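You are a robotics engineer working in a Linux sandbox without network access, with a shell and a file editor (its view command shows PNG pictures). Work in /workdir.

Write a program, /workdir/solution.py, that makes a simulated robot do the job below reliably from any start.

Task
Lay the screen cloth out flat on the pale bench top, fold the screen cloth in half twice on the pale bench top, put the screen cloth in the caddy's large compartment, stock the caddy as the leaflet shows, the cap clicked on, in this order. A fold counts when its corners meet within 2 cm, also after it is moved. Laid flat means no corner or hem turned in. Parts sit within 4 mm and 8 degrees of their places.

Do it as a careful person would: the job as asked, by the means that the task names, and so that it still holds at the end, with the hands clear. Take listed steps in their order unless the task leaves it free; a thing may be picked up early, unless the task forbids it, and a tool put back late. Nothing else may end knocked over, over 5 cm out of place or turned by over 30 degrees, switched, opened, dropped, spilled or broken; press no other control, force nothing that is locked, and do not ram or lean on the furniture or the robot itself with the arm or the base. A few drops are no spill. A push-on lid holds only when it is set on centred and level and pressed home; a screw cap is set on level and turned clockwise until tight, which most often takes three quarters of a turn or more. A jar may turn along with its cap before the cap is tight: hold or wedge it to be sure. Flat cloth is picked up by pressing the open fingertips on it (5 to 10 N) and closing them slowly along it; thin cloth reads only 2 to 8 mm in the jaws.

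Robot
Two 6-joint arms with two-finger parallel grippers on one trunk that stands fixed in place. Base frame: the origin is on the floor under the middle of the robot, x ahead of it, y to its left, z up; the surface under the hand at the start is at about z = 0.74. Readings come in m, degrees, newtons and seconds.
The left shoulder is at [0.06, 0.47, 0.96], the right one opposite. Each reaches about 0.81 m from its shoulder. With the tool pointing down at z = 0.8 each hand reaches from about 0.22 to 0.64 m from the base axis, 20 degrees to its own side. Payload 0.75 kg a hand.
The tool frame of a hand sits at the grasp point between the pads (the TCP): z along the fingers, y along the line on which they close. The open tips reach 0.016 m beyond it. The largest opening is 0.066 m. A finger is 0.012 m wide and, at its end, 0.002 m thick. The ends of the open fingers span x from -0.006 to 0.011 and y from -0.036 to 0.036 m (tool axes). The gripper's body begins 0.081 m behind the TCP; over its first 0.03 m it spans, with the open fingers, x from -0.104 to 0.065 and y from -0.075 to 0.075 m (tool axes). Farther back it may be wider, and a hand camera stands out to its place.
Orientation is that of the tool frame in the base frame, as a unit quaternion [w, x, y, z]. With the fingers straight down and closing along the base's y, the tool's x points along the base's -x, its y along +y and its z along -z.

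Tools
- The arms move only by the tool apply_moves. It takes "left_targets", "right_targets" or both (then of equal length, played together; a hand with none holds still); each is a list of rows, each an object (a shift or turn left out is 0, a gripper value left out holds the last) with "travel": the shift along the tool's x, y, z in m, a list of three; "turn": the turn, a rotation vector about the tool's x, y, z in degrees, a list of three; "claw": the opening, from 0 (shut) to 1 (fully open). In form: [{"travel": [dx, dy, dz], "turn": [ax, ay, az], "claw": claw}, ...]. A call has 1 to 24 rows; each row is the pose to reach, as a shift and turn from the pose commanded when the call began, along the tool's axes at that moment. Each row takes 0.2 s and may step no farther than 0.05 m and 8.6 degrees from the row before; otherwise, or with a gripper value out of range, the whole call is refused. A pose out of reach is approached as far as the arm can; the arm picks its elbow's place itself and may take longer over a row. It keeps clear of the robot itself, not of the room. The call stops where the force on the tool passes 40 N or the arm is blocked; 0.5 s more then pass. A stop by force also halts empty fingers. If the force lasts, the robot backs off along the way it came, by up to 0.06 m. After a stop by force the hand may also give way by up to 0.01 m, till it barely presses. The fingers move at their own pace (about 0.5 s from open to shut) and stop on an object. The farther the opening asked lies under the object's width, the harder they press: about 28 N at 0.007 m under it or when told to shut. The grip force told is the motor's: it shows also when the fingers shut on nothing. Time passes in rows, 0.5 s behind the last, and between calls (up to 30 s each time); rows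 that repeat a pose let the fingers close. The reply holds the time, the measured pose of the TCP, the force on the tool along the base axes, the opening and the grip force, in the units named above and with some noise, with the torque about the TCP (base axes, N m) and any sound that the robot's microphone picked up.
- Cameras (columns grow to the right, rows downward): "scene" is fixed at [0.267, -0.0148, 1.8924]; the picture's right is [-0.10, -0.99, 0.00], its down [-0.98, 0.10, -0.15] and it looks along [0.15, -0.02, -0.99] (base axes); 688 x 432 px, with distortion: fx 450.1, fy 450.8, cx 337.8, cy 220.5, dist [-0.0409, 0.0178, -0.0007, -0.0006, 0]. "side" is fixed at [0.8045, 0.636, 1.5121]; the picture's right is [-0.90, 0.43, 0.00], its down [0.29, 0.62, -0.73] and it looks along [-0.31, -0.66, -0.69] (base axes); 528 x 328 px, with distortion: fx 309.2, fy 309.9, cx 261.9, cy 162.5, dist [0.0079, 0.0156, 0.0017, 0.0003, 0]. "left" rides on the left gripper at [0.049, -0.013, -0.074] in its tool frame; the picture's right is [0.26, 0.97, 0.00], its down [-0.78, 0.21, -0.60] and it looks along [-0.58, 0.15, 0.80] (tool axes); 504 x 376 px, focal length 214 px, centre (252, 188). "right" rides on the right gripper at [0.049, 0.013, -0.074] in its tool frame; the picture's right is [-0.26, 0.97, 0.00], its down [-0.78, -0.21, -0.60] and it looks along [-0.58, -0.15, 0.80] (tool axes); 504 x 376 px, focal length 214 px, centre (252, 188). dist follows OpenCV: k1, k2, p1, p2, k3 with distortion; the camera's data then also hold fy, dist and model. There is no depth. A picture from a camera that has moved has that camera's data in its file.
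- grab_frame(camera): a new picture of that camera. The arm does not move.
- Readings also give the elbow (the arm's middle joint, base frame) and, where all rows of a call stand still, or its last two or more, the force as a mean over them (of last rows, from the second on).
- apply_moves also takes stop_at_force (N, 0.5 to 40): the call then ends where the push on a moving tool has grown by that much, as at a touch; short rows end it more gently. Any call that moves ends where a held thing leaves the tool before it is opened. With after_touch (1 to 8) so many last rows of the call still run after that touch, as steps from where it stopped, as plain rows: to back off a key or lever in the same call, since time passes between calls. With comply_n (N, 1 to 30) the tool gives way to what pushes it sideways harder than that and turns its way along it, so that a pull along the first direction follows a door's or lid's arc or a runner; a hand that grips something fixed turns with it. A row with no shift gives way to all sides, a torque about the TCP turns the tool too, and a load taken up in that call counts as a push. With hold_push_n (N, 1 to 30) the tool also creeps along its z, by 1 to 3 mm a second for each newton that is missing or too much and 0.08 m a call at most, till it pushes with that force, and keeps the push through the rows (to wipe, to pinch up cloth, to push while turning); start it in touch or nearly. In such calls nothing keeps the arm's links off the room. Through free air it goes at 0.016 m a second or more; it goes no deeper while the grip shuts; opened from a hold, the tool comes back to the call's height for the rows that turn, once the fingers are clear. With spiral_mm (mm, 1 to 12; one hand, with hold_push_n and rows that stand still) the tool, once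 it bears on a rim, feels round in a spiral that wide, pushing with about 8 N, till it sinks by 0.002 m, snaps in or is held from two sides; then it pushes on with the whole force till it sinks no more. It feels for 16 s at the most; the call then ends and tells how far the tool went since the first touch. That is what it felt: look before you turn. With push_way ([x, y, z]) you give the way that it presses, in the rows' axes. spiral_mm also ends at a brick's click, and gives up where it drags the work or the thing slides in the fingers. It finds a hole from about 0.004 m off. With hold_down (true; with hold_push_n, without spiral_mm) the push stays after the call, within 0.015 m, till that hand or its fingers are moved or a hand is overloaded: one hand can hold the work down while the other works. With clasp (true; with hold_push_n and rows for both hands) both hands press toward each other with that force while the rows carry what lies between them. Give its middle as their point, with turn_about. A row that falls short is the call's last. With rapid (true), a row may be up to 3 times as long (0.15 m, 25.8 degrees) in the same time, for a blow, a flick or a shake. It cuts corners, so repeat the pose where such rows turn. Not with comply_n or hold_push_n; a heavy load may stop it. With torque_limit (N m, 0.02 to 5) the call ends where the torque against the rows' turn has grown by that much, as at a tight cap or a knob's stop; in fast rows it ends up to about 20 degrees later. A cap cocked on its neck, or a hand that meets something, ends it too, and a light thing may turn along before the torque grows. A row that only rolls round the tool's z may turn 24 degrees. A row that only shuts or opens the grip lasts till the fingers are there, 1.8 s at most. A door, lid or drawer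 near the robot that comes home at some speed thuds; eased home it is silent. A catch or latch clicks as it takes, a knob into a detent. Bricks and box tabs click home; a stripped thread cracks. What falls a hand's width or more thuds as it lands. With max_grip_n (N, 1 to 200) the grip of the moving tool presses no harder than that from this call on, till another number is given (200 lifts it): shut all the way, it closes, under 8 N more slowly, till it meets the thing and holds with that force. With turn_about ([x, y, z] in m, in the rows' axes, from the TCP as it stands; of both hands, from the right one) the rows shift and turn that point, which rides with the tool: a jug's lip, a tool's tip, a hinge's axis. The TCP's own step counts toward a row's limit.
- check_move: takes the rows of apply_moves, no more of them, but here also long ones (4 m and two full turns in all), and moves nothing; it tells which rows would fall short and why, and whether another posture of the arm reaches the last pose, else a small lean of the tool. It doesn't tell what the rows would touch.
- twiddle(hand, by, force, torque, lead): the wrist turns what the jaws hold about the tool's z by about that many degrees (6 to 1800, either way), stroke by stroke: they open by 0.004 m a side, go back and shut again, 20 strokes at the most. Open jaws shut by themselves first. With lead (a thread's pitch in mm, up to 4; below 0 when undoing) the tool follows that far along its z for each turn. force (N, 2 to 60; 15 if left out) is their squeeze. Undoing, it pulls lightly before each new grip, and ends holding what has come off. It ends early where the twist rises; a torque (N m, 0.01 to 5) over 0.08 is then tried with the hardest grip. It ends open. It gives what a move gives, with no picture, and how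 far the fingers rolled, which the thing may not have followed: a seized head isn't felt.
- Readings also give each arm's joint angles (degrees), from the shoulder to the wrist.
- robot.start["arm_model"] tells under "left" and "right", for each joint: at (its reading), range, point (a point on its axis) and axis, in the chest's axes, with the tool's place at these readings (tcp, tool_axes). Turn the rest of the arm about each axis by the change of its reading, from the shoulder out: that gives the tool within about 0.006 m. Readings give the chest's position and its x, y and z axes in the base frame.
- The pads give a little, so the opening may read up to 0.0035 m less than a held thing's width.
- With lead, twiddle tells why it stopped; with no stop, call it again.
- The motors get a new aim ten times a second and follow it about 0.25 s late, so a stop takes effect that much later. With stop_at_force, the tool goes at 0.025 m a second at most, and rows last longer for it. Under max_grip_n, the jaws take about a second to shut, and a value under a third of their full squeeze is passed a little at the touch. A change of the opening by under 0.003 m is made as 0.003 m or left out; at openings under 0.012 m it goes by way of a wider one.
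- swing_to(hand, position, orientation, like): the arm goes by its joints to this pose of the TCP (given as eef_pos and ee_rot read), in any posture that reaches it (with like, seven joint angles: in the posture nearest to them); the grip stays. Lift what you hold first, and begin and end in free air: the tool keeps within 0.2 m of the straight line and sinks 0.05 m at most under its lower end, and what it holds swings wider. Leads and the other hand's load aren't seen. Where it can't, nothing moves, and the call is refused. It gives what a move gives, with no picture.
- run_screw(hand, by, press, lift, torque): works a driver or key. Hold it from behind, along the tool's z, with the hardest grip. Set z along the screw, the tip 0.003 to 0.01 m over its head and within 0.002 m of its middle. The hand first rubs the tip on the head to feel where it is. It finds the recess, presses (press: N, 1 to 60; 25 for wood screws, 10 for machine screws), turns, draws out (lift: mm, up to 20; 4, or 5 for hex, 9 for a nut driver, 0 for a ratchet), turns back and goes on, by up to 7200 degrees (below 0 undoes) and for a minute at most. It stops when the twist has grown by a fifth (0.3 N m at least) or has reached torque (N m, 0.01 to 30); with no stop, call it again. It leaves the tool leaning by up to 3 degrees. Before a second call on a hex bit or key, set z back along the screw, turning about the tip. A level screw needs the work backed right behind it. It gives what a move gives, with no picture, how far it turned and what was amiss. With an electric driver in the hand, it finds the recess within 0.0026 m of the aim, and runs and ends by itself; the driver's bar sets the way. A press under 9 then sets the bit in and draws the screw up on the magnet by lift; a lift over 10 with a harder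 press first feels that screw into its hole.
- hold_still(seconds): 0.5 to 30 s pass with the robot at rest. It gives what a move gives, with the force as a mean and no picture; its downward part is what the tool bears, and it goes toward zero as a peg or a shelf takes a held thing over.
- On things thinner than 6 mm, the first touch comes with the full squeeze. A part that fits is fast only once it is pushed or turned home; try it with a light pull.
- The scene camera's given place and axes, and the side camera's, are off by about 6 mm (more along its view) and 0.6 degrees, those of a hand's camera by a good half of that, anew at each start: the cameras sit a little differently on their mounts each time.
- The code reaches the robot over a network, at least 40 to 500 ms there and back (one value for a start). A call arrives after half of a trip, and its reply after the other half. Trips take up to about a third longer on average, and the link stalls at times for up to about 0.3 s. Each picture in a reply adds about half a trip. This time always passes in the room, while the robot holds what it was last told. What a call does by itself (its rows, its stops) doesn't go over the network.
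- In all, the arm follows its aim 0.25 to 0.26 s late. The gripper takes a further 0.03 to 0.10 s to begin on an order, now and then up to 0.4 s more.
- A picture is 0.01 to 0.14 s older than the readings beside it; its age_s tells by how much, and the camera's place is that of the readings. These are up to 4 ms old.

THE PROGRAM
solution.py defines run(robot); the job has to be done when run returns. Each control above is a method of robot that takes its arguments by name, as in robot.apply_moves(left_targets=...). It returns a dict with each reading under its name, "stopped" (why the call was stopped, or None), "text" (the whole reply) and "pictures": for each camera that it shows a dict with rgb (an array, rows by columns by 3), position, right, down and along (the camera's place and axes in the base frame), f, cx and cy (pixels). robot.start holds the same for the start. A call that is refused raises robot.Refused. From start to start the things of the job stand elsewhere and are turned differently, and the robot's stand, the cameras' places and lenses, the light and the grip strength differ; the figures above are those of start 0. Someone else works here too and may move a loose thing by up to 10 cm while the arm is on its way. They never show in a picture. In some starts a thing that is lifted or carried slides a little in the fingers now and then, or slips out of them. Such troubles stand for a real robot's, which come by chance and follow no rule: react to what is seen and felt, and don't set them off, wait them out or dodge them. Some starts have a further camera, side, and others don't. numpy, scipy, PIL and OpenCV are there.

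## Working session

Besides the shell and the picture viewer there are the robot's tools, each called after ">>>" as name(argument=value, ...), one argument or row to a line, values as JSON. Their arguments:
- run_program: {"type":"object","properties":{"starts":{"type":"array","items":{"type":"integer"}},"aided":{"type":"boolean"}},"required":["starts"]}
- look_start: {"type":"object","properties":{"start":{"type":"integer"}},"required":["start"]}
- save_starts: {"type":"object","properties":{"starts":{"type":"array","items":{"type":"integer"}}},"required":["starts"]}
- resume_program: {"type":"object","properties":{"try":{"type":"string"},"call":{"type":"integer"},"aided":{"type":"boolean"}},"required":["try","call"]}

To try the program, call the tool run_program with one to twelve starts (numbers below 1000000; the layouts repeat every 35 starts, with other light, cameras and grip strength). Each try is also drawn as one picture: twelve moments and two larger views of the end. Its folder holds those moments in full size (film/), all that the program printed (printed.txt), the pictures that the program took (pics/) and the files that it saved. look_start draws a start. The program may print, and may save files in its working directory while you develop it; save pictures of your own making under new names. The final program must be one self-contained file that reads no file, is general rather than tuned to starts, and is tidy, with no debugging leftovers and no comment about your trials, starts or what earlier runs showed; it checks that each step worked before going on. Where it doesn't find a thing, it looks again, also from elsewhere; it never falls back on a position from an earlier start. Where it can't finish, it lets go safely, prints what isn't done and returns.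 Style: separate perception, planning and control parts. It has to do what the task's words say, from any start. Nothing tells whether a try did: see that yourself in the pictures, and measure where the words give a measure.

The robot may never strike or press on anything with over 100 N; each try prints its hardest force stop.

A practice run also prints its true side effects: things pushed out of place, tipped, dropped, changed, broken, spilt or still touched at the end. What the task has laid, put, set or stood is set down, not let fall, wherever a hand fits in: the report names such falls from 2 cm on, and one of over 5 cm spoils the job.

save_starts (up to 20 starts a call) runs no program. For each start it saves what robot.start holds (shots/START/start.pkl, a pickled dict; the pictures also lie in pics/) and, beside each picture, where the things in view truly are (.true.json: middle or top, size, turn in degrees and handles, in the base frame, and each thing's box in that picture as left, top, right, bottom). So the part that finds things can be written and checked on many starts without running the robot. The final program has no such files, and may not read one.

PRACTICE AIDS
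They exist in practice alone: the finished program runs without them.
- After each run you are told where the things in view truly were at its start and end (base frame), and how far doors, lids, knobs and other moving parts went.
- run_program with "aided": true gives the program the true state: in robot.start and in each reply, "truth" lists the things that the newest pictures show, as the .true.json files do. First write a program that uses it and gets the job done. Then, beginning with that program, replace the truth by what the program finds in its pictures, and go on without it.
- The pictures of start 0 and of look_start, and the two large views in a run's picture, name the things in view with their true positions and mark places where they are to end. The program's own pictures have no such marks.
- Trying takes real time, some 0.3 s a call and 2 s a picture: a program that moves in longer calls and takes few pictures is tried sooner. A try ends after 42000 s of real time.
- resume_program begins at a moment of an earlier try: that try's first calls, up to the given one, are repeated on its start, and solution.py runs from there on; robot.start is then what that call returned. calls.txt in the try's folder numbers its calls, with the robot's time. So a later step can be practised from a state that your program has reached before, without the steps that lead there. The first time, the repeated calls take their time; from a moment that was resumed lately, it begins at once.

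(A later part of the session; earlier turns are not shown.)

```bash
cd /workdir; cat src/24_bench.py; grep -n "def find_caddy" -A48 src/23_things_view.py; ls runs/037_start1/pics | head -5
```

```text
# ======================================================================================
# Perception: the caddy's sockets, and what is known of the bench
# ======================================================================================

BENCH_WIDTH = 1.24
LINING = 0.004                    # the floors of the tray and the caddy lie this high above the bench
TRAY = Solid(np.zeros(2), BENCH_Z + 0.018, half=(0.04, 0.125))
CADDY = Solid(np.zeros(2), BENCH_Z + 0.036, half=(0.14, 0.106))
COMPARTMENT = Solid(np.array([-0.036, 0.0]), BENCH_Z + LINING, half=(0.1, 0.101))
SOCKETS = {     # from left to right as the leaflet has them: place in the caddy, height and middle radius of the rim
    BOTTLE: ((0.103, 0.0762), 0.0357, 0.021), BRUSH: ((0.103, 0.0282), 0.0357, 0.0103),
    TUBE: ((0.103, -0.0148), 0.0357, 0.0155), BULB: ((0.103, -0.072), 0.0252, 0.0175)}
TRUNK = [Solid(np.zeros(2), 0.843, half=(0.16, 0.284)), Solid(np.zeros(2), 0.808, half=(0.189, 0.5)),
         *(Solid(SHOULDER[side][:2], 0.885, 0.121) for side in SIDES)]      # what the arms keep clear of by themselves
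COLLAR = 0.103                    # the height on the bottle of the collar over which the cap goes
CAP_SEAT = 0.0925                 # the height on the bottle of the cap's lower edge when it is on


def rim_points(caddy, part, wider=0.0):
    place, height, radius = SOCKETS[part]
    circle = np.array([direction(angle) for angle in range(0, 360, 8)])
    return np.c_[caddy.place(place) + (radius + wider) * circle, np.full(len(circle), BENCH_Z + height)]


def rim_in_view(view, caddy, part):
    """Which points of a socket's rim the picture shows."""
    pixels = view.project(rim_points(caddy, part))
    return view.inside(pixels, 3) & (sample(view.hidden, pixels) == 0)


def fit_sockets(view, caddy, part, empty):
    """The caddy moved to where the empty sockets' rims shine, one of them best; and how clearly that one shows."""
    shade = np.log(blur(view.rgb.mean(2), 0.6) + 4)
    moved = lambda x: replace(caddy, middle=caddy.middle + x)

    def shine(box, which):
        hole, inner, outer, beside = (sample(shade, view.project(rim_points(box, which, wider)))
                                      for wider in (-0.0022, -0.0008, 0.0008, 0.0022))
        steps = (inner - hole).clip(-0.1, 0.3) + (outer - beside).clip(-0.1, 0.3)
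        return (steps * rim_in_view(view, box, which)).mean()

    everywhere = itertools.product(np.arange(-0.015, 0.0151, 0.0015), repeat=2)
    rough = max(everywhere, key=lambda x: sum(shine(moved(x), which) for which in empty))
    best = moved(climb(lambda x: shine(moved(x), part), rough, [0.001, 0.001]))
    return best, shine(best, part)


class Bench:
    """What is known of the bench top and the things on it."""

    def __init__(self, scene):
        self.corner = find_bench_corner(scene)
        self.tray = self.caddy = self.cloth = None
        self.loose, self.seated = {}, []
        self.failed = {part: [] for part in PARTS}          # the ways to handle each part that have not worked
        self.update(scene)
        if self.caddy is None or self.tray is None:
            raise Trouble("the caddy and the tray are not both in view")

    def place(self, back, right):
        """The point so far behind the bench's front edge and so far from its left edge."""
        return self.corner + [back, -right]

    def floor_at(self, places):
        """The height on which a part would rest; 0 off the part of the bench that is in use."""
        places = np.asarray(places)[..., :2]
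        in_use = (abs(places - self.place(0.23, BENCH_WIDTH / 2)) < [0.23, BENCH_WIDTH / 2]).all(-1)
        lined = sum(box.beside(places) < 0 for box in (self.tray, self.caddy) if box)
        return in_use * (BENCH_Z + LINING * lined)

    def seat(self, part):
        """The part in its place in the caddy."""
        foot = at_height(self.caddy.place(SOCKETS[BOTTLE if part is CAP else part][0]), BENCH_Z + LINING)
        return Sighting(part, foot + (part is CAP) * CAP_SEAT * UP, UP)

    def without_seated(self, view, but=None):
        for part in self.seated:
            view = view if part is but else hide(view, self.seat(part), margin=4)
        return view

    def in_seat(self, view, part):
        """The part, if a picture from close by shows it in its place."""
        seat = self.seat(part)
        seen = fit_seated(self.without_seated(view, but=part) if part is not CAP else view, seat, CADDY.top)
        log('in_seat', part.name, mm(seen.middle - seat.middle), 'tilt %.1f score %.2f' % (seen.tilt, seen.score), true_part(RIG[0], part))  #D
        shot(view, 'seat', seen.pieces())  #D
        return seen if seen.score > 0.42 and length(seen.middle - seat.middle) < 0.007 and seen.tilt < 7 else None

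    def work_area(self, margin=0.0):
        """The part of the bench that the work on the cloth needs."""
        return Solid(self.place(0.25, 0.68), 0, margin, (0.3, 0.34))

    def in_the_way(self):
        """The loose parts that stand in the work area or by the cloth."""
        near_cloth = lambda sighting: self.cloth is not None and self.cloth.depth(sighting.balls()).max() > -0.045
        return [part for part, sighting in self.loose.items() if (part is not BRUSH or not self.tray.beside(sighting.foot) < 0)
                and (self.work_area().beside(sighting.middle) < 0 or near_cloth(sighting))]

    def note_caddy(self, caddy):
        self.caddy = replace(caddy, yaw=wrap(caddy.yaw, 180))

    def update(self, scene):
        """Take in a picture of the scene camera. The slim brush is too faint in it, but its ring is on the tray."""
        tray, caddy = find_box(scene, TRAY, "tray", self.floor_at), find_box(scene, CADDY, "grey", self.floor_at)
        if caddy and (not self.caddy or length(caddy.middle - self.caddy.middle) > 0.012):
            self.note_caddy(caddy)
        if tray and (not self.tray or length(tray.middle - self.tray.middle) > 0.012):
            if not self.tray or BRUSH in self.loose and length(self.loose[BRUSH].foot[:2] - self.tray.middle) < 0.02:
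                self.loose[BRUSH] = resting(BRUSH, tray.middle, BENCH_Z + LINING)
            self.tray = tray
        self.cloth = see_cloth(scene, self.floor_at)
        wanted = [part for part in PARTS if part is not BRUSH and part not in self.seated]
        self.loose.update(find_parts(self.without_seated(scene), self.floor_at, wanted, self.loose, least=0.2))

    def update_from_hand(self, view, part):
        """Look for a part in a picture of a hand's camera."""
        wanted = [other for other in ([BOTTLE] if part is CAP else []) + [part] if other not in self.seated]
        found = find_parts(self.without_seated(view), self.floor_at, wanted, self.loose, least=0.33)
        for q, f in found.items(): log('hand sees', q.name, mm(f.foot), 'tilt %.0f col %.2f crisp %.2f' % (f.tilt, f.score, crispness(view, f, 2)), true_part(RIG[0], q))  #D
        self.loose.update(found)
        return found.get(part)

    def fixtures(self):
        """The robot's trunk, the leaflet that leans away at the back, the wall on the right, and the leads."""
        back = [Solid(self.place(depth + 0.3, BENCH_WIDTH / 2), BENCH_Z + top, half=(0.3, BENCH_WIDTH / 2))
                for depth, top in ((0.475, 0.07), (0.51, 0.15), (0.55, 0.3))]
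        return TRUNK + back + [Solid(self.place(0.3, BENCH_WIDTH + 0.3), 2.0, half=(1.0, 0.3)),
                               Solid(self.place(0.45, 1.15), BENCH_Z + 0.012, half=(0.21, 0.07))]

    def caddy_solids(self):
        caddy = self.caddy
        return caddy.hollow(BENCH_Z + LINING) + [Solid(caddy.place((0.0655, 0)), caddy.top, 0.0015, (0, caddy.half[1]), caddy.yaw)] + [
            Solid(caddy.place(place), BENCH_Z + height, radius + 0.001) for place, height, radius in SOCKETS.values()]

    def standing(self, without=()):
        sightings = [sighting for sighting in (*self.loose.values(), *map(self.seat, self.seated)) if sighting.part not in without]
        return [solid for sighting in sightings for solid in sighting.solids()]

    def solids(self, without=()):
        return self.fixtures() + self.tray.hollow(BENCH_Z + LINING) + self.caddy_solids() + self.standing(without)
000_left.json
000_left.png
000_right.json
000_right.png
000_scene.json
```

```bash
cd /workdir; grep -n "def find_box" -B32 -A36 src/23_things_view.py; cat src/20_percept_base.py | sed -n 1,76p; ls runs/037_start1/pics/*scene.png
```

```text
288-    merit = lambda fit: agreement(view, fit.pieces())[0] * fit.score * (1.0 if fit.standing else 0.75)
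289-    return max([fit for fit in fits if fit.score > 0.1 and (not from_close_by or crispness(view, fit, 2) > 0.38)],
290-               key=merit, default=None)
291-
292-
293-def hide(view, sighting, margin=2):
294-    """The same picture with a part's pixels taken out of account."""
295-    labels, low = drawing(view, sighting.pieces(), 1)
296-    covered = cv2.warpAffine(labels, np.c_[np.eye(2), low], view.rgb.shape[1::-1], flags=cv2.INTER_NEAREST) > 0
297-    return view.without(grow(covered, margin))
298-
299-
300-def find_parts(view, floor_at, parts, known, least):
301-    """Sightings by part. What one part explains is not used for the next, for the cap is as blue as the label."""
302-    found = {}
303-    for part in parts:
304-        sighting = find_part(view, part, floor_at, [known[part]] if part in known else [])
305-        if sighting and sighting.score > least:
306-            found[part] = sighting
307-            view = hide(view, sighting)
308-    return found
309-
310-
311-def fit_box(view, box, colour):
312-    """A box on the bench, moved and turned to where its colour is."""
313-    moved = lambda x: replace(box, middle=x[:2], yaw=x[2])
314-    pieces = lambda x: [(moved(x).corners(), colour)]
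315-    best = climb(lambda x: agreement(view, pieces(x))[0], [*box.middle, box.yaw], [0.008, 0.008, 3])
316-    total, covered = agreement(view, pieces(best))
317-    return moved(best), total / max(covered, 1)
318-
319-
320:def find_box(view, box, colour, floor_at):
321-    """The best fit of a box of known size anywhere on the bench; None if there is none."""
322-    grid, fits = Grid(np.array([0.15, -0.8]), np.array([0.8, 0.6]), 0.004), []
323-    match = remap(colour_match(view, colour), grid.pixels(view, box.top)) * (floor_at(grid.xy) > 0)
324-    for patch in blobs(shrink(grow(match > 0.1, 3), 5), smallest=box.half[0] * box.half[1] / grid.cell ** 2)[:2]:
325-        middle, _, angle = cv2.minAreaRect(grid.xy[patch].astype(np.float32))
326-        fits += [fit_box(view, replace(box, middle=np.array(middle), yaw=wrap(angle, 90) + turn), colour) for turn in (0, 90)]
327-    box, score = max(fits, key=lambda fit: fit[1], default=(None, 0.0))
328-    return box if score > 0.15 else None
329-
330-
331-def find_bench_corner(view):
332-    """The near left corner of the bench top."""
333-    grid = Grid(np.array([0.05, -0.4]), np.array([0.7, 0.75]), 0.002)
334-    wood = remap(wood_mask(view), grid.pixels(view))
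335-    edge = lambda shares: int(np.cumsum(shares - 0.3).argmax())
336-    front = edge(wood[:, grid.xy[0, :, 1] < 0.3].mean(1))
337-    left = grid.shape[1] - 1 - edge(wood[:front].mean(0)[::-1])
338-    return grid.xy[front, left]


# ======================================================================================
# Perception: colours and edges
# ======================================================================================

def blur(image, sigma):
    return cv2.GaussianBlur(image.astype(np.float32, copy=False), (0, 0), sigma)


def disc(radius):
    size = 2 * max(int(round(radius)), 0) + 1
    return cv2.getStructuringElement(cv2.MORPH_ELLIPSE, (size, size))


def grow(mask, radius):
    return cv2.dilate(mask.astype(np.uint8), disc(radius)) > 0


def shrink(mask, radius):
    return cv2.erode(mask.astype(np.uint8), disc(radius)) > 0


def blobs(mask, smallest=1):
    """The connected parts of a mask, largest first."""
    count, labels, stats, _ = cv2.connectedComponentsWithStats(mask.astype(np.uint8))
    order = sorted(range(1, count), key=lambda i: -stats[i, cv2.CC_STAT_AREA])
    return [labels == i for i in order if stats[i, cv2.CC_STAT_AREA] >= smallest]


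def log_colours(rgb, sigma):
    """log(red / green), log(green / blue) and log(green) of each pixel."""
    logs = np.log(blur(rgb, sigma) + 4)
    return np.dstack([logs[..., 0] - logs[..., 1], logs[..., 1] - logs[..., 2], logs[..., 1]])


def wood_colour(view):
    """The log colour of the bench top: the commonest pale, warm colour where the bench has to be."""
    places = view.on_plane(np.dstack(np.indices(view.rgb.shape[:2])[::-1])[::2, ::2])
    values = log_colours(view.rgb, 1.0)[::2, ::2][(abs(places[..., :2] - [0.54, -0.12]) < [0.24, 0.54]).all(-1)]
    values = values[(values[:, 2] > np.log(90)) & (abs(values[:, 0] - 0.2) < 0.19) & (abs(values[:, 1] - 0.4) < 0.3)]
    if len(values) < 300:
        return np.array([0.18, 0.36, 5.05])
    counts, reds, blues = np.histogram2d(values[:, 0], values[:, 1], bins=[38, 30], range=[[0.01, 0.39], [0.1, 0.7]])
    i, j = np.unravel_index(blur(counts, 1.5).argmax(), counts.shape)
    near = (abs(values[:, 0] - reds[i] - 0.005) < 0.04) & (abs(values[:, 1] - blues[j] - 0.01) < 0.08)
    return np.median(values[near], axis=0)


def tints(view):
    """Log colours relative to the bench top, which takes out the light's and the camera's cast."""
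    if "tints" not in view.cache:
        view.cache["tints"] = log_colours(view.rgb, 0.8) - wood_colour(view)
    return view.cache["tints"]


def wood_mask(view):
    tint = tints(view)
    mask = ((tint[..., 0] / 0.085) ** 2 + (tint[..., 1] / 0.17) ** 2 < 1) & (tint[..., 2] > -0.5)
    return grow(shrink(grow(mask, 1), 2), 1)


def find_edges(image, pixels, normals, reach):
    """Where the image rises most along each normal, within reach pixels, and by how much a pixel."""
    steps = np.arange(-reach - 0.5, reach + 0.6, 0.5)
    slope = np.gradient(sample(image, pixels[:, None] + steps[:, None] * normals[:, None]), 0.5, axis=1)
    best = slope[:, 1:-1].argmax(1) + 1
    before, peak, after = (slope[np.arange(len(pixels)), best + k] for k in (-1, 0, 1))
    offset = steps[best] + 0.25 * np.clip((before - after) / (before - 2 * peak + after - 1e-9), -2, 2)
    return pixels + offset[:, None] * normals, np.where((peak >= before) & (peak >= after), peak, 0.0)


def normals_of(pixels, ahead):
    """Unit normals on the right-hand side of the steps from pixels to ahead, as the picture shows them."""
    along = unit(ahead - pixels)
    return np.stack([-along[..., 1], along[..., 0]], -1)
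runs/037_start1/pics/000_scene.png
runs/037_start1/pics/005_scene.png
runs/037_start1/pics/006_scene.png
runs/037_start1/pics/007_scene.png
```

```bash
cd /workdir/dev; cat > a16.py <<'EOF'
from lib import *
import json, util
from PIL import Image
np.set_printoptions(precision=3,suppress=True,linewidth=200)
d='/workdir/runs/037_start1/pics/'
p=json.load(open(d+'005_scene.json')); p['rgb']=np.mean([np.array(Image.open(d+'00%d_scene.png'%k).convert('RGB')) for k in (5,6,7)],0)
v=View(p); print('corner',find_bench_corner(v),'wood',wood_colour(v))
b=Bench.__new__(Bench); b.corner=find_bench_corner(v); b.tray=b.caddy=None
for box,c in ((TRAY,'tray'),(CADDY,'grey')): print(c,find_box(v,box,c,b.floor_at))
util.sheet([p['rgb'].astype(np.uint8),np.clip(colour_match(v,'grey')*255,0,255).astype(np.uint8),np.clip(colour_match(v,'tray')*255,0,255).astype(np.uint8),(wood_mask(v)*255).astype(np.uint8)],2,'a')
EOF
python3 a16.py
```

```text
corner [0.298 0.536] wood [0.118 0.223 5.249]
tray Solid(middle=array([0.386, 0.23 ]), top=0.758, radius=0.0, half=(0.04, 0.125), yaw=np.float64(179.8664336346292))
grey None
```

View /workdir/view/a.png

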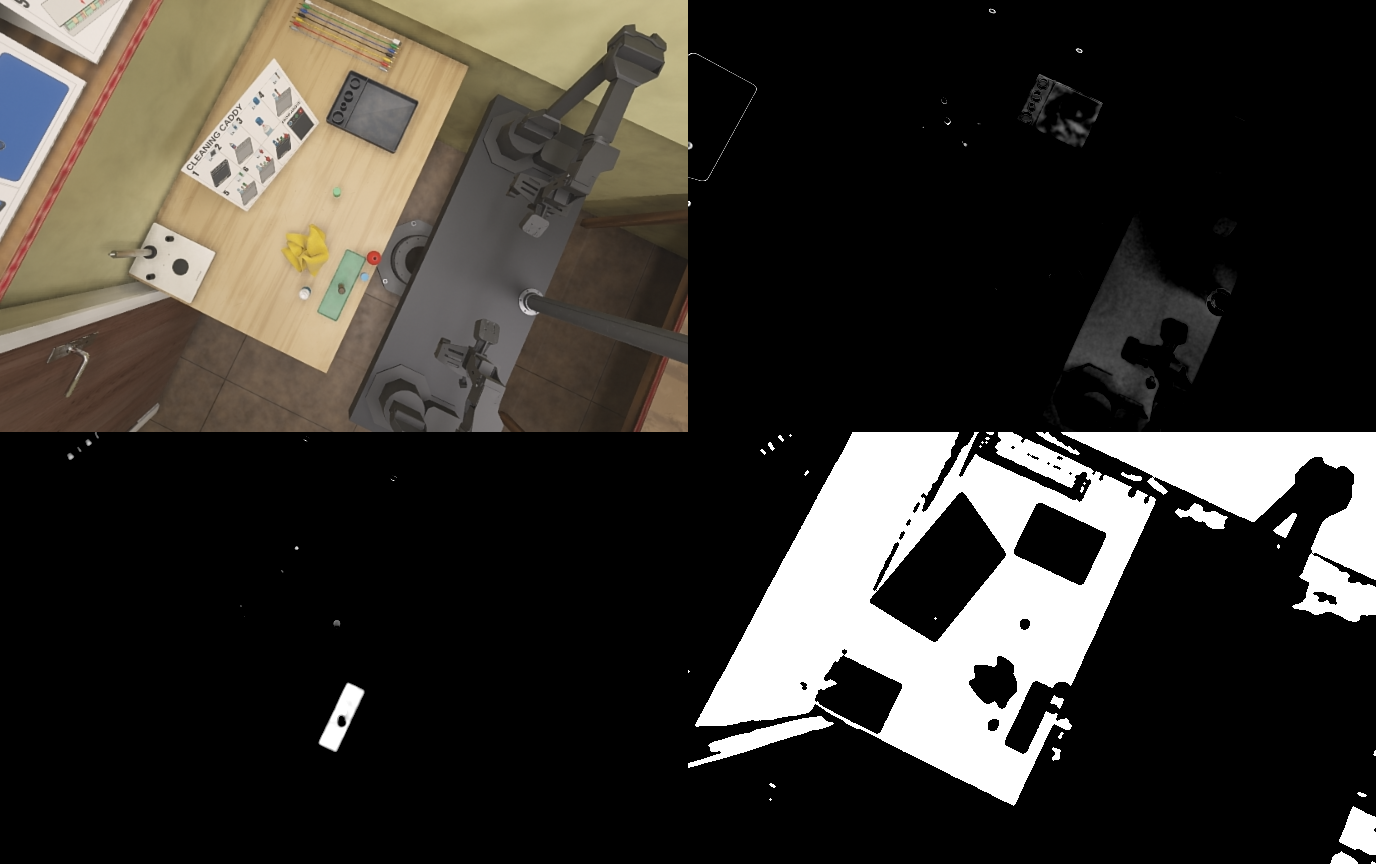

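```bash
cd /workdir; grep -n "COLOURS" -A22 src/23_things_view.py | sed -n 1,60p
```

```text
(no output)
```

```bash
cd /workdir; sed -n 1,75p src/23_things_view.py; ls shots | wc -l; ls shots | sort -n | tr '\n' ' '
```

```text
# ======================================================================================
# Perception: rigid things, found by drawing them into the picture where they fit best
# ======================================================================================

PALETTE = {     # tints, as tints() gives them
    "wood": [(0, 0, 0), (0.01, 0.02, -0.3)],
    "cloth": [(0.02, 0.5, -0.05), (0.02, 0.3, -0.05), (0.04, 0.55, -0.5)],
    "tray": [(-0.35, -0.09, -0.1), (-0.28, -0.13, 0.05), (-0.3, -0.05, -0.7)],
    "grey": [(-0.15, -0.31, -0.4), (-0.17, -0.34, -1.0)],
    "white": [(-0.11, -0.24, 0.15), (-0.1, -0.2, -0.12)],
    "blue": [(-0.45, -0.42, -0.45), (-0.7, -0.52, -0.15), (-0.42, -0.45, 0.0), (-0.3, -0.39, 0.1)],
    "green": [(-0.6, 0.2, -0.12), (-0.45, 0.13, -0.05), (-0.55, 0.17, -0.6)],
    "red": [(0.88, -0.08, -1.0), (0.65, -0.08, -0.8)],
    "orange": [(0.12, 0.25, -0.5)],
    "dark": [(0.02, -0.14, -0.42), (0.02, -0.12, -0.8), (0.0, -0.15, -1.4)]}
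TINT_WEIGHTS = np.array([1.0, 1.0, 0.3], np.float32)
CIRCLE = np.array([direction(angle) for angle in range(0, 360, 15)])


def colour_match(view, colour):
    """From 1 where a pixel has this colour to -1 where it has another; 0 where the fingers are in the way."""
    if "distances" not in view.cache:
        tint = tints(view).astype(np.float32)
        view.cache["distances"] = {name: np.min([length((tint - np.float32(shade)) * TINT_WEIGHTS) for shade in shades], 0)
                                   for name, shades in PALETTE.items()}
    if colour not in view.cache:
        distances = view.cache["distances"]
        other = np.min([distance for name, distance in distances.items() if name != colour], 0)
        match = np.clip(2 * (other - distances[colour]) / (other + distances[colour] + 1e-6), -1, 1)
        view.cache[colour] = np.where(view.hidden, 0, match).astype(np.float32)
    return view.cache[colour]


def finger_mask(view, mount, opening):
    """The pixels that a hand's own fingers cover."""
    mask = np.zeros(view.rgb.shape[:2], np.uint8)
    for sign in (-1, 1):
        points = [[x, sign * y, 0.0148 - rise] for rise in (0, 0.03, 0.07)
                  for x in (-0.0011 - 0.18 * rise, 0.0087 + 0.21 * rise) for y in (opening / 2, opening / 2 + 0.0021 + 0.41 * rise)]
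        cv2.fillConvexPoly(mask, cv2.convexHull(view.project(np.array(points), mount).astype(np.int32)), 1)
    return grow(mask, 3)


def drawing(view, pieces, zoom):
    """Convex pieces (points, colour) as the camera would see them: their numbers from 1 on, and the top left pixel."""
    outlines = [view.project(points).clip(-60, max(view.rgb.shape) + 60) for points, _ in pieces]
    low, high = np.floor(np.vstack(outlines).min(0)) - 1, np.vstack(outlines).max(0) + 2
    labels = np.zeros(((high - low)[::-1] * zoom).astype(int), np.uint8)
    for i in np.argsort([-length(points.mean(0) - view.pose.place) for points, _ in pieces]):
        cv2.fillConvexPoly(labels, cv2.convexHull(((outlines[i] - low) * zoom * 16).astype(np.int32)), int(i) + 1, 8, 4)
    return labels, low


def agreement(view, pieces):
    """How many more pixels speak for the pieces than against them, and how many they cover."""
    size = np.ptp(view.project(np.vstack([points for points, _ in pieces])), axis=0).max()
    zoom = float(np.clip(200 / (size + 1), 0.4, 4).round(1))
    labels, low = drawing(view, pieces, zoom)
    window = np.array([[1 / zoom, 0, low[0]], [0, 1 / zoom, low[1]]])
    total = covered = 0.0
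    for i, (_, colour) in enumerate(pieces):
        if colour:
            match = cv2.warpAffine(colour_match(view, colour), window, labels.shape[::-1],
                                   flags=cv2.INTER_LINEAR | cv2.WARP_INVERSE_MAP)[labels == i + 1]
            total, covered = total + match.sum(), covered + np.count_nonzero(match)
    return total / zoom ** 2, covered / zoom ** 2


def climb(score, start, steps, rounds=2):
    """The values near start for which the score is highest."""
    start, steps = np.array(start, float), np.array(steps, float)
    for scale in (1.0, 0.4)[:rounds]:
        simplex = scale * np.vstack([np.zeros(len(start)), np.eye(len(start))])
35
0 1 2 3 4 5 6 7 8 9 10 11 12 13 14 15 16 17 18 19 20 21 22 23 24 25 26 27 28 29 30 31 32 33 34 
```

>>> save_starts(
  starts=[500,501,502,503,504,505,506,507,508,509,510,511,512,513,514,515,516,517,518,519],
)

```text
shots/500: start.pkl, pics/000_scene.true.json, pics/000_right.true.json, pics/000_left.true.json, pics/000_side.true.json
shots/501: start.pkl, pics/000_scene.true.json, pics/000_right.true.json, pics/000_left.true.json, pics/000_side.true.json
shots/502: start.pkl, pics/000_scene.true.json, pics/000_right.true.json, pics/000_left.true.json, pics/000_side.true.json
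shots/503: start.pkl, pics/000_scene.true.json, pics/000_right.true.json, pics/000_left.true.json, pics/000_side.true.json
shots/504: start.pkl, pics/000_scene.true.json, pics/000_right.true.json, pics/000_left.true.json, pics/000_side.true.json
shots/505: start.pkl, pics/000_scene.true.json, pics/000_right.true.json, pics/000_left.true.json, pics/000_side.true.json
shots/506: start.pkl, pics/000_scene.true.json, pics/000_right.true.json, pics/000_left.true.json, pics/000_side.true.json
shots/507: start.pkl, pics/000_scene.true.json, pics/000_right.true.json, pics/000_left.true.json, pics/000_side.true.json
shots/508: start.pkl, pics/000_scene.true.json, pics/000_right.true.json, pics/000_left.true.json, pics/000_side.true.json
shots/509: start.pkl, pics/000_scene.true.json, pics/000_right.true.json, pics/000_left.true.json, pics/000_side.true.json
shots/510: start.pkl, pics/000_scene.true.json, pics/000_right.true.json, pics/000_left.true.json, pics/000_side.true.json
shots/511: start.pkl, pics/000_scene.true.json, pics/000_right.true.json, pics/000_left.true.json, pics/000_side.true.json
shots/512: start.pkl, pics/000_scene.true.json, pics/000_right.true.json, pics/000_left.true.json, pics/000_side.true.json
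shots/513: start.pkl, pics/000_scene.true.json, pics/000_right.true.json, pics/000_left.true.json, pics/000_side.true.json
shots/514: start.pkl, pics/000_scene.true.json, pics/000_right.true.json, pics/000_left.true.json, pics/000_side.true.json
shots/515: start.pkl, pics/000_scene.true.json, pics/000_right.true.json, pics/000_left.true.json, pics/000_side.true.json
shots/516: start.pkl, pics/000_scene.true.json, pics/000_right.true.json, pics/000_left.true.json, pics/000_side.true.json
shots/517: start.pkl, pics/000_scene.true.json, pics/000_right.true.json, pics/000_left.true.json, pics/000_side.true.json
shots/518: start.pkl, pics/000_scene.true.json, pics/000_right.true.json, pics/000_left.true.json, pics/000_side.true.json
shots/519: start.pkl, pics/000_scene.true.json, pics/000_right.true.json, pics/000_left.true.json, pics/000_side.true.json
```

>>> save_starts(
  starts=[520,521,522,523,524,525,526,527,528,529,530,531,532,533,534,535,536,537,538,539],
)

```text
shots/520: start.pkl, pics/000_scene.true.json, pics/000_right.true.json, pics/000_left.true.json, pics/000_side.true.json
shots/521: start.pkl, pics/000_scene.true.json, pics/000_right.true.json, pics/000_left.true.json, pics/000_side.true.json
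shots/522: start.pkl, pics/000_scene.true.json, pics/000_right.true.json, pics/000_left.true.json, pics/000_side.true.json
shots/523: start.pkl, pics/000_scene.true.json, pics/000_right.true.json, pics/000_left.true.json, pics/000_side.true.json
shots/524: start.pkl, pics/000_scene.true.json, pics/000_right.true.json, pics/000_left.true.json, pics/000_side.true.json
shots/525: start.pkl, pics/000_scene.true.json, pics/000_right.true.json, pics/000_left.true.json, pics/000_side.true.json
shots/526: start.pkl, pics/000_scene.true.json, pics/000_right.true.json, pics/000_left.true.json, pics/000_side.true.json
shots/527: start.pkl, pics/000_scene.true.json, pics/000_right.true.json, pics/000_left.true.json, pics/000_side.true.json
shots/528: start.pkl, pics/000_scene.true.json, pics/000_right.true.json, pics/000_left.true.json, pics/000_side.true.json
shots/529: start.pkl, pics/000_scene.true.json, pics/000_right.true.json, pics/000_left.true.json, pics/000_side.true.json
shots/530: start.pkl, pics/000_scene.true.json, pics/000_right.true.json, pics/000_left.true.json, pics/000_side.true.json
shots/531: start.pkl, pics/000_scene.true.json, pics/000_right.true.json, pics/000_left.true.json, pics/000_side.true.json
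shots/532: start.pkl, pics/000_scene.true.json, pics/000_right.true.json, pics/000_left.true.json, pics/000_side.true.json
shots/533: start.pkl, pics/000_scene.true.json, pics/000_right.true.json, pics/000_left.true.json, pics/000_side.true.json
shots/534: start.pkl, pics/000_scene.true.json, pics/000_right.true.json, pics/000_left.true.json, pics/000_side.true.json
shots/535: start.pkl, pics/000_scene.true.json, pics/000_right.true.json, pics/000_left.true.json, pics/000_side.true.json
shots/536: start.pkl, pics/000_scene.true.json, pics/000_right.true.json, pics/000_left.true.json, pics/000_side.true.json
shots/537: start.pkl, pics/000_scene.true.json, pics/000_right.true.json, pics/000_left.true.json, pics/000_side.true.json
shots/538: start.pkl, pics/000_scene.true.json, pics/000_right.true.json, pics/000_left.true.json, pics/000_side.true.json
shots/539: start.pkl, pics/000_scene.true.json, pics/000_right.true.json, pics/000_left.true.json, pics/000_side.true.json
```

```bash
cd /workdir/dev; cat > a17.py <<'EOF'
from lib import *
import json, util, sys
np.set_printoptions(precision=2,suppress=True,linewidth=200)
rows=[]
for s in list(range(35))+list(range(500,540)):
    v=View(util.load(s)['pictures']['scene']); T=util.truth(s)
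    c=T["caddy's large compartment"]; top=np.array(c.get('top') or c.get('centre'))
    P=np.array([[top[0]+a,top[1]+b,0.744] for a in np.linspace(-.08,.08,20) for b in np.linspace(-.08,.08,20)])
    t=tints(v); px=v.project(P); vals=np.stack([sample(t[...,k],px) for k in range(3)],-1)
    m=sample(colour_match(v,'grey'),px)
    rows.append((wood_colour(v)[1],s,wood_colour(v),np.median(vals,0),np.mean(m)))
for r in sorted(rows,key=lambda r:r[4])[:12]+sorted(rows,key=lambda r:r[4])[-3:]: print(r[1],r[2],r[3],'%.2f'%r[4])
W=np.array([r[2] for r in rows]); V=np.array([r[3] for r in rows])
print(W.min(0),W.max(0),V.min(0),V.max(0)); print(np.corrcoef(W[:,2],V[:,1])[0,1],np.corrcoef(W[:,1],V[:,1])[0,1])
EOF
python3 a17.py
```

```text
1 [0.12 0.23 5.22] [-0.11 -0.23 -0.43] 0.03
519 [0.12 0.26 5.31] [-0.11 -0.25 -0.42] 0.23
539 [0.09 0.27 5.28] [-0.11 -0.25 -0.49] 0.43
511 [0.05 0.21 5.36] [-0.13 -0.25 -0.48] 0.47
526 [0.11 0.32 5.18] [-0.12 -0.25 -0.49] 0.47
532 [0.1  0.28 5.21] [-0.12 -0.25 -0.49] 0.53
21 [0.13 0.3  5.23] [-0.1  -0.28 -0.42] 0.63
24 [0.13 0.26 5.29] [-0.12 -0.26 -0.47] 0.63
531 [0.11 0.27 5.08] [-0.13 -0.26 -0.43] 0.69
27 [0.2  0.27 5.06] [-0.13 -0.26 -0.43] 0.70
536 [0.13 0.27 5.17] [-0.13 -0.27 -0.4 ] 0.71
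9 [0.13 0.28 5.27] [-0.11 -0.27 -0.48] 0.75
520 [0.14 0.27 5.06] [-0.16 -0.31 -0.45] 1.00
3 [0.13 0.25 4.96] [-0.16 -0.32 -0.43] 1.00
500 [0.1 0.3 5. ] [-0.16 -0.3  -0.45] 1.00
[0.03 0.2  4.71] [0.22 0.38 5.36] [-0.17 -0.32 -0.54] [-0.1  -0.23 -0.37]
0.5663035656980236 -0.2439418479563143
```

```bash
cd /workdir; sed -i 's/"grey": \[(-0.15, -0.31, -0.4), (-0.17, -0.34, -1.0)\],/"grey": [(-0.15, -0.31, -0.4), (-0.12, -0.25, -0.52), (-0.17, -0.34, -1.0), (-0.11, -0.25, -1.2)],/' src/23_things_view.py; cd dev; cp lib.py lib_old.py; python3 build.py; cat > a18.py <<'EOF'
import sys, importlib, json, util, pickle
L=importlib.import_module(sys.argv[1]); np=L.np
out={}
for s in list(range(35))+list(range(500,540)):
    v=L.View(util.load(s)['pictures']['scene']); T=util.truth(s)
    try: b=L.Bench(v)
    except Exception as e: print(s,'FAIL',e); continue
    c=T["caddy's large compartment"]; top=np.array(c.get('top') or c.get('centre'))
    r={'caddy':(round(1000*float(L.length(b.caddy.place(L.COMPARTMENT.middle)-top[:2]))),round(L.fit_box(v,b.caddy,'grey')[1],2)),'cloth':b.cloth is not None}
    for p in L.PARTS:
        t=T.get(p.name); g=b.loose.get(p)
        r[p.name]=None if g is None else (round(1000*float(L.length(g.middle[:2]-np.array(t['centre'][:2])))) if t else -1,round(g.score,2))
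    out[s]=r
pickle.dump(out,open('/tmp/%s.pkl'%sys.argv[1],'wb'))
EOF
(python3 a18.py lib_old > /tmp/old.txt 2>&1 &) ; timeout 560 python3 a18.py lib; cat /tmp/old.txt; python3 - <<'EOF'
import pickle,numpy as np
A=pickle.load(open('/tmp/lib_old.pkl','rb'));B=pickle.load(open('/tmp/lib.pkl','rb'))
for k in B[0]:
    if k=='cloth': print('no cloth',[s for s in B if not B[s][k]]); continue
    for n,D in (('old',A),('new',B)):
        sc=[D[s][k][1] for s in D if D[s][k]]
        print(k,n,'missing',[s for s in D if not D[s][k]],'off',[(s,D[s][k]) for s in D if D[s][k] and not 0<=D[s][k][0]<30],'score min %.2f med %.2f'%(min(sc),np.median(sc)))
EOF
```

```text
18 FAIL the caddy and the tray are not both in view
538 FAIL the caddy and the tray are not both in view
1 FAIL the caddy and the tray are not both in view
18 FAIL the caddy and the tray are not both in view
538 FAIL the caddy and the tray are not both in view
caddy old missing [] off [(4, (800, np.float64(0.93))), (7, (51, np.float64(0.87))), (11, (57, np.float64(0.6))), (13, (853, np.float64(0.96))), (16, (763, np.float64(0.79))), (26, (788, np.float64(1.0))), (33, (754, np.float64(0.98))), (517, (631, np.float64(0.97))), (524, (524, np.float64(1.0))), (525, (646, np.float64(0.76))), (534, (667, np.float64(0.92)))] score min 0.18 med 0.69
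caddy new missing [] off [(0, (608, np.float64(0.97))), (2, (347, np.float64(0.78))), (4, (946, np.float64(0.94))), (7, (83, np.float64(0.89))), (11, (46, np.float64(0.8))), (13, (639, np.float64(1.0))), (16, (617, np.float64(0.99))), (17, (861, np.float64(0.95))), (21, (122, np.float64(0.51))), (26, (554, np.float64(1.0))), (32, (559, np.float64(0.9))), (33, (788, np.float64(1.0))), (510, (720, np.float64(0.99))), (512, (742, np.float64(1.0))), (516, (588, np.float64(1.0))), (517, (570, np.float64(1.0))), (518, (114, np.float64(0.56))), (521, (72, np.float64(0.8))), (524, (625, np.float64(1.0))), (525, (855, np.float64(1.0))), (531, (489, np.float64(0.85))), (534, (616, np.float64(1.0)))] score min 0.51 med 0.80
no cloth []
screen cleaner old missing [0, 4, 14, 21, 23, 30, 502, 504, 505, 513, 514, 531] off [] score min 0.26 med 0.62
screen cleaner new missing [0, 4, 14, 21, 23, 30, 502, 504, 505, 513, 514, 531] off [] score min 0.25 med 0.62
pump cap old missing [6, 17, 25, 27, 509, 511, 531] off [] score min 0.24 med 0.59
pump cap new missing [6, 17, 25, 27, 509, 511, 531] off [] score min 0.23 med 0.58
dusting brush old missing [] off [] score min 0.00 med 0.00
dusting brush new missing [] off [] score min 0.00 med 0.00
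swab tube old missing [0, 16, 20, 21, 26, 27, 504, 507, 512, 516, 517, 518, 521, 525, 526] off [(17, (766, np.float32(0.45)))] score min 0.21 med 0.39
swab tube new missing [0, 1, 16, 20, 21, 26, 27, 504, 507, 512, 516, 517, 518, 521, 525, 526] off [(17, (766, np.float32(0.45))), (523, (975, np.float64(0.78)))] score min 0.21 med 0.40
air bulb old missing [4, 15, 27, 33, 34, 502, 511, 521, 525, 530] off [] score min 0.20 med 0.69
air bulb new missing [4, 15, 27, 31, 33, 34, 502, 511, 521, 525, 530] off [] score min 0.20 med 0.70
```

```bash
cd /workdir; python3 - <<'EOF'
import re
p='src/24_bench.py'; s=open(p).read()
s=s.replace("BENCH_WIDTH = 1.24\n","BENCH_WIDTH, WIDTH_IN_USE = 1.24, 1.06      # leads lie along the right end\n")
s=s.replace("in_use = (abs(places - self.place(0.23, BENCH_WIDTH / 2)) < [0.23, BENCH_WIDTH / 2]).all(-1)","in_use = (abs(places - self.place(0.23, WIDTH_IN_USE / 2)) < [0.23, WIDTH_IN_USE / 2]).all(-1)")
open(p,'w').write(s)
p='src/23_things_view.py'; s=open(p).read()
s=s.replace('''    box, score = max(fits, key=lambda fit: fit[1], default=(None, 0.0))
    return box if score > 0.15 else None
''','''    on_wood = lambda fit: sample(wood_mask(view), view.project(np.c_[fit.border(0.025), np.full(40, BENCH_Z)])).mean()
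    merits = [score * on_wood(fit) for fit, score in fits]
    return fits[np.argmax(merits)][0] if max(merits, default=0) > 0.12 else None
''').replace("smallest=box.half[0] * box.half[1] / grid.cell ** 2)[:2]:","smallest=box.half[0] * box.half[1] / grid.cell ** 2)[:3]:")
open(p,'w').write(s)
p='src/10_geometry.py'; s=open(p).read()
s=s.replace('''    def corners(self):
        return np.array([at_height(self.place(np.multiply''','''    def border(self, margin, count=40):
        """Points all round the rectangle, widened by a margin."""
        ways = np.array([direction(angle) for angle in np.linspace(0, 360, count, endpoint=False)])
        return self.place(ways / abs(ways).max(1, keepdims=True) * np.add(self.half, margin))

    def corners(self):
        return np.array([at_height(self.place(np.multiply''')
open(p,'w').write(s)
p='src/23_things_view.py'; s=open(p).read()
s=s.replace("view.project(np.c_[fit.border(0.025), np.full(40, BENCH_Z)])","view.project(level(fit.border(0.025), BENCH_Z))")
open(p,'w').write(s)
p='src/10_geometry.py'; s=open(p).read()
s=s.replace('''def hand_axes(''','''def level(points, z):
    return np.c_[points, np.full(len(points), z)]


def hand_axes(''',1)
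open(p,'w').write(s)
EOF
grep -n "np.full(len" src/*.py; grep -nw "level" src/*.py | grep -v '"""' | head
```

```text
src/10_geometry.py:71:    return np.c_[points, np.full(len(points), z)]
src/21_calibration.py:101:                places = np.c_[grid.xy[used], np.full(len(known), BENCH_Z)]
src/24_bench.py:24:    return np.c_[caddy.place(place) + (radius + wider) * circle, np.full(len(circle), BENCH_Z + height)]
src/31_plan_hands.py:171:            lean = np.maximum(lean_to_reach(side, np.c_[tips, np.full(len(tips), BENCH_Z + height)]), 0)
src/10_geometry.py:70:def level(points, z):
src/23_things_view.py:174:        level = (eye - self.foot) @ self.axis
src/23_things_view.py:175:        towards = eye - self.at(level)
src/23_things_view.py:181:            grazing = (near + slope * (level - low)) / length(towards)
src/23_things_view.py:327:    on_wood = lambda fit: sample(wood_mask(view), view.project(level(fit.border(0.025), BENCH_Z))).mean()
```

```bash
cd /workdir; python3 - <<'EOF'
p='src/10_geometry.py'; s=open(p).read()
s=s.replace('''def level(points, z):
    return np.c_[points, np.full(len(points), z)]


''','')
s=s.replace('''def at_height(point, z):
    return np.array([point[0], point[1], z])''','''def at_height(points, z):
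    return np.insert(np.asarray(points, float)[..., :2], 2, z, axis=-1)''')
open(p,'w').write(s)
for p,a,b in (('src/23_things_view.py','level(fit.border(0.025), BENCH_Z)','at_height(fit.border(0.025), BENCH_Z)'),
 ('src/21_calibration.py','np.c_[grid.xy[used], np.full(len(known), BENCH_Z)]','at_height(grid.xy[used], BENCH_Z)'),
 ('src/24_bench.py','np.c_[caddy.place(place) + (radius + wider) * circle, np.full(len(circle), BENCH_Z + height)]','at_height(caddy.place(place) + (radius + wider) * circle, BENCH_Z + height)'),
 ('src/31_plan_hands.py','np.c_[tips, np.full(len(tips), BENCH_Z + height)]','at_height(tips, BENCH_Z + height)'),
 ('src/10_geometry.py','np.dstack([self.xy, np.full(self.shape, z)])','at_height(self.xy, z)')):
    s=open(p).read(); assert a in s,(p,a); open(p,'w').write(s.replace(a,b))
p='src/10_geometry.py'; s=open(p).read()
s=s.replace('''    return np.insert(np.asarray(points, float)[..., :2], 2, z, axis=-1)''','''    places = np.asarray(points, float)[..., :2]
    return np.concatenate([places, np.full_like(places[..., :1], z)], -1)''')
open(p,'w').write(s)
p='src/22_cloth_view.py'; s=open(p).read()
s=s.replace('''    def sides(self):''','''    def full_corner(self, index, near=0.035, far=0.09):
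        """Where the straight stretches of outline before and behind a corner would meet."""
        normals, offsets = [], []
        for sign in (-1, 1):
            stretch = np.array([self.along(index, sign * way) for way in np.arange(near, far, self.STEP)])
            normals.append(np.linalg.svd(stretch - stretch.mean(0))[2][1])
            offsets.append(normals[-1] @ stretch.mean(0))
        return np.linalg.lstsq(normals, offsets, rcond=None)[0]

    def sides(self):''')
open(p,'w').write(s)
EOF
cd dev; python3 build.py; cat > a19.py <<'EOF'
from lib import *
import pickle,glob,sys
np.set_printoptions(precision=0,suppress=True,linewidth=200)
for f in sorted(glob.glob('/workdir/runs/%s_start*/c*_f*.pkl'%sys.argv[1])):
    d=pickle.load(open(f,'rb')); o=Outline(d['outline']); t=d['truth']['screen cloth']
    if o.area/CLOTH_SIDE**2<float(sys.argv[2]): continue
    C=np.array(t['own_corners']); idx=o.corners(); F=np.array([o.full_corner(i) for i in idx])
    miss=-o.depth(F); tr=cdist(F,C[:,:2]).min(1); l,b=o.sides()
    print(f.split('/')[-2][9:],f.split('_')[-1][:-4],'open %.2f area %.2f'%(t['lies_open'],o.area/CLOTH_SIDE**2),'miss',miss*1000,'true',tr*1000,'z',(C[cdist(F,C[:,:2]).argmin(1),2]-.74)*1000,'len',length(F-np.roll(F,1,0))*1000,'bul',b*1000,lies_flat(o))
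EOF
python3 a19.py 037 0.84
```

```text
0 f4 open 0.88 area 0.87 miss [-2.  8.  4.  4.] true [ 6. 20. 28.  3.] z [4. 1. 3. 7.] len [275. 246. 294. 260.] bul [12.  5.  6.  7.] False
0 f6 open 0.87 area 0.86 miss [ 9. 13.  2.  0.] true [ 8. 31. 27.  2.] z [15. 27. 14.  4.] len [294. 253. 295. 247.] bul [12.  9.  2.  7.] False
2 f6 open 0.95 area 0.96 miss [2. 4. 7. 8.] true [ 6.  3.  7. 13.] z [11.  6.  1. 11.] len [291. 287. 289. 287.] bul [3. 7. 8. 5.] False
2 f7 open 0.96 area 0.98 miss [4. 3. 6. 2.] true [ 8.  4. 12.  5.] z [ 7. -7. 11.  8.] len [285. 280. 295. 291.] bul [8. 6. 9. 8.] False
2 f8 open 0.92 area 0.93 miss [ 6.  9. 10.  4.] true [15.  9.  5.  4.] z [13.  9.  4.  5.] len [290. 271. 295. 288.] bul [9. 7. 7. 4.] False
2 f9 open 0.86 area 0.85 miss [9. 1. 1. 4.] true [10. 16. 18.  4.] z [ 1. 19.  6.  2.] len [294. 254. 287. 236.] bul [ 6. 12.  5.  7.] False
3 f6 open 0.90 area 0.90 miss [21.  5.  2.  9.] true [21. 21.  2. 20.] z [ 4. 31.  1. 19.] len [300. 284. 264. 294.] bul [11.  3.  3. 14.] False
3 f7 open 0.90 area 0.90 miss [20.  6.  1. 10.] true [19. 25.  4. 20.] z [ 3. 33.  1. 19.] len [302. 286. 260. 287.] bul [11.  3. 14.  9.] False
3 f8 open 0.93 area 0.93 miss [19.  3.  2. 13.] true [33.  2.  1. 12.] z [11.  4.  9.  1.] len [282. 289. 296. 290.] bul [25.  3. 13.  7.] False
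3 f9 open 0.85 area 0.85 miss [17.  2. 19.  7.] true [31. 17. 26.  4.] z [3. 1. 1. 3.] len [291. 230. 288. 303.] bul [21. 12. 15.  5.] False
3 f10 open 0.86 area 0.86 miss [ 2.  4.  9. -2.] true [41. 31.  8.  3.] z [9. 1. 1. 1.] len [236. 265. 285. 257.] bul [45. 14.  5.  7.] False
4 f10 open 0.96 area 0.96 miss [ 3. 11.  4.  3.] true [ 5. 20.  9.  3.] z [5. 7. 2. 1.] len [296. 280. 290. 281.] bul [ 2. 13.  5.  5.] False
4 f11 open 0.99 area 0.97 miss [ 2. 12.  5.  6.] true [ 4. 21.  5.  5.] z [5. 7. 6. 1.] len [295. 292. 296. 278.] bul [ 4. 12.  6.  5.] False
5 f7 open 0.91 area 0.92 miss [14.  4. 17.  9.] true [15. 13. 34.  7.] z [33.  1.  1. 14.] len [289. 284. 303. 260.] bul [14. 14.  7.  8.] False
5 f8 open 0.86 area 0.85 miss [ 9.  6.  2. 15.] true [ 6.  8. 33. 17.] z [17.  3.  1.  1.] len [292. 271. 274. 258.] bul [17. 12.  9. 11.] False
6 f5 open 0.85 area 0.84 miss [-2. 10.  2. 18.] true [19.  3.  4. 18.] z [ 2.  1.  4. 12.] len [235. 263. 271. 297.] bul [ 8.  9. 13. 12.] False
6 f6 open 0.87 area 0.85 miss [-1.  9.  2. 20.] true [ 5. 35. 14. 31.] z [ 7.  4.  1. 16.] len [291. 239. 290. 270.] bul [16. 14. 20.  4.] False
```

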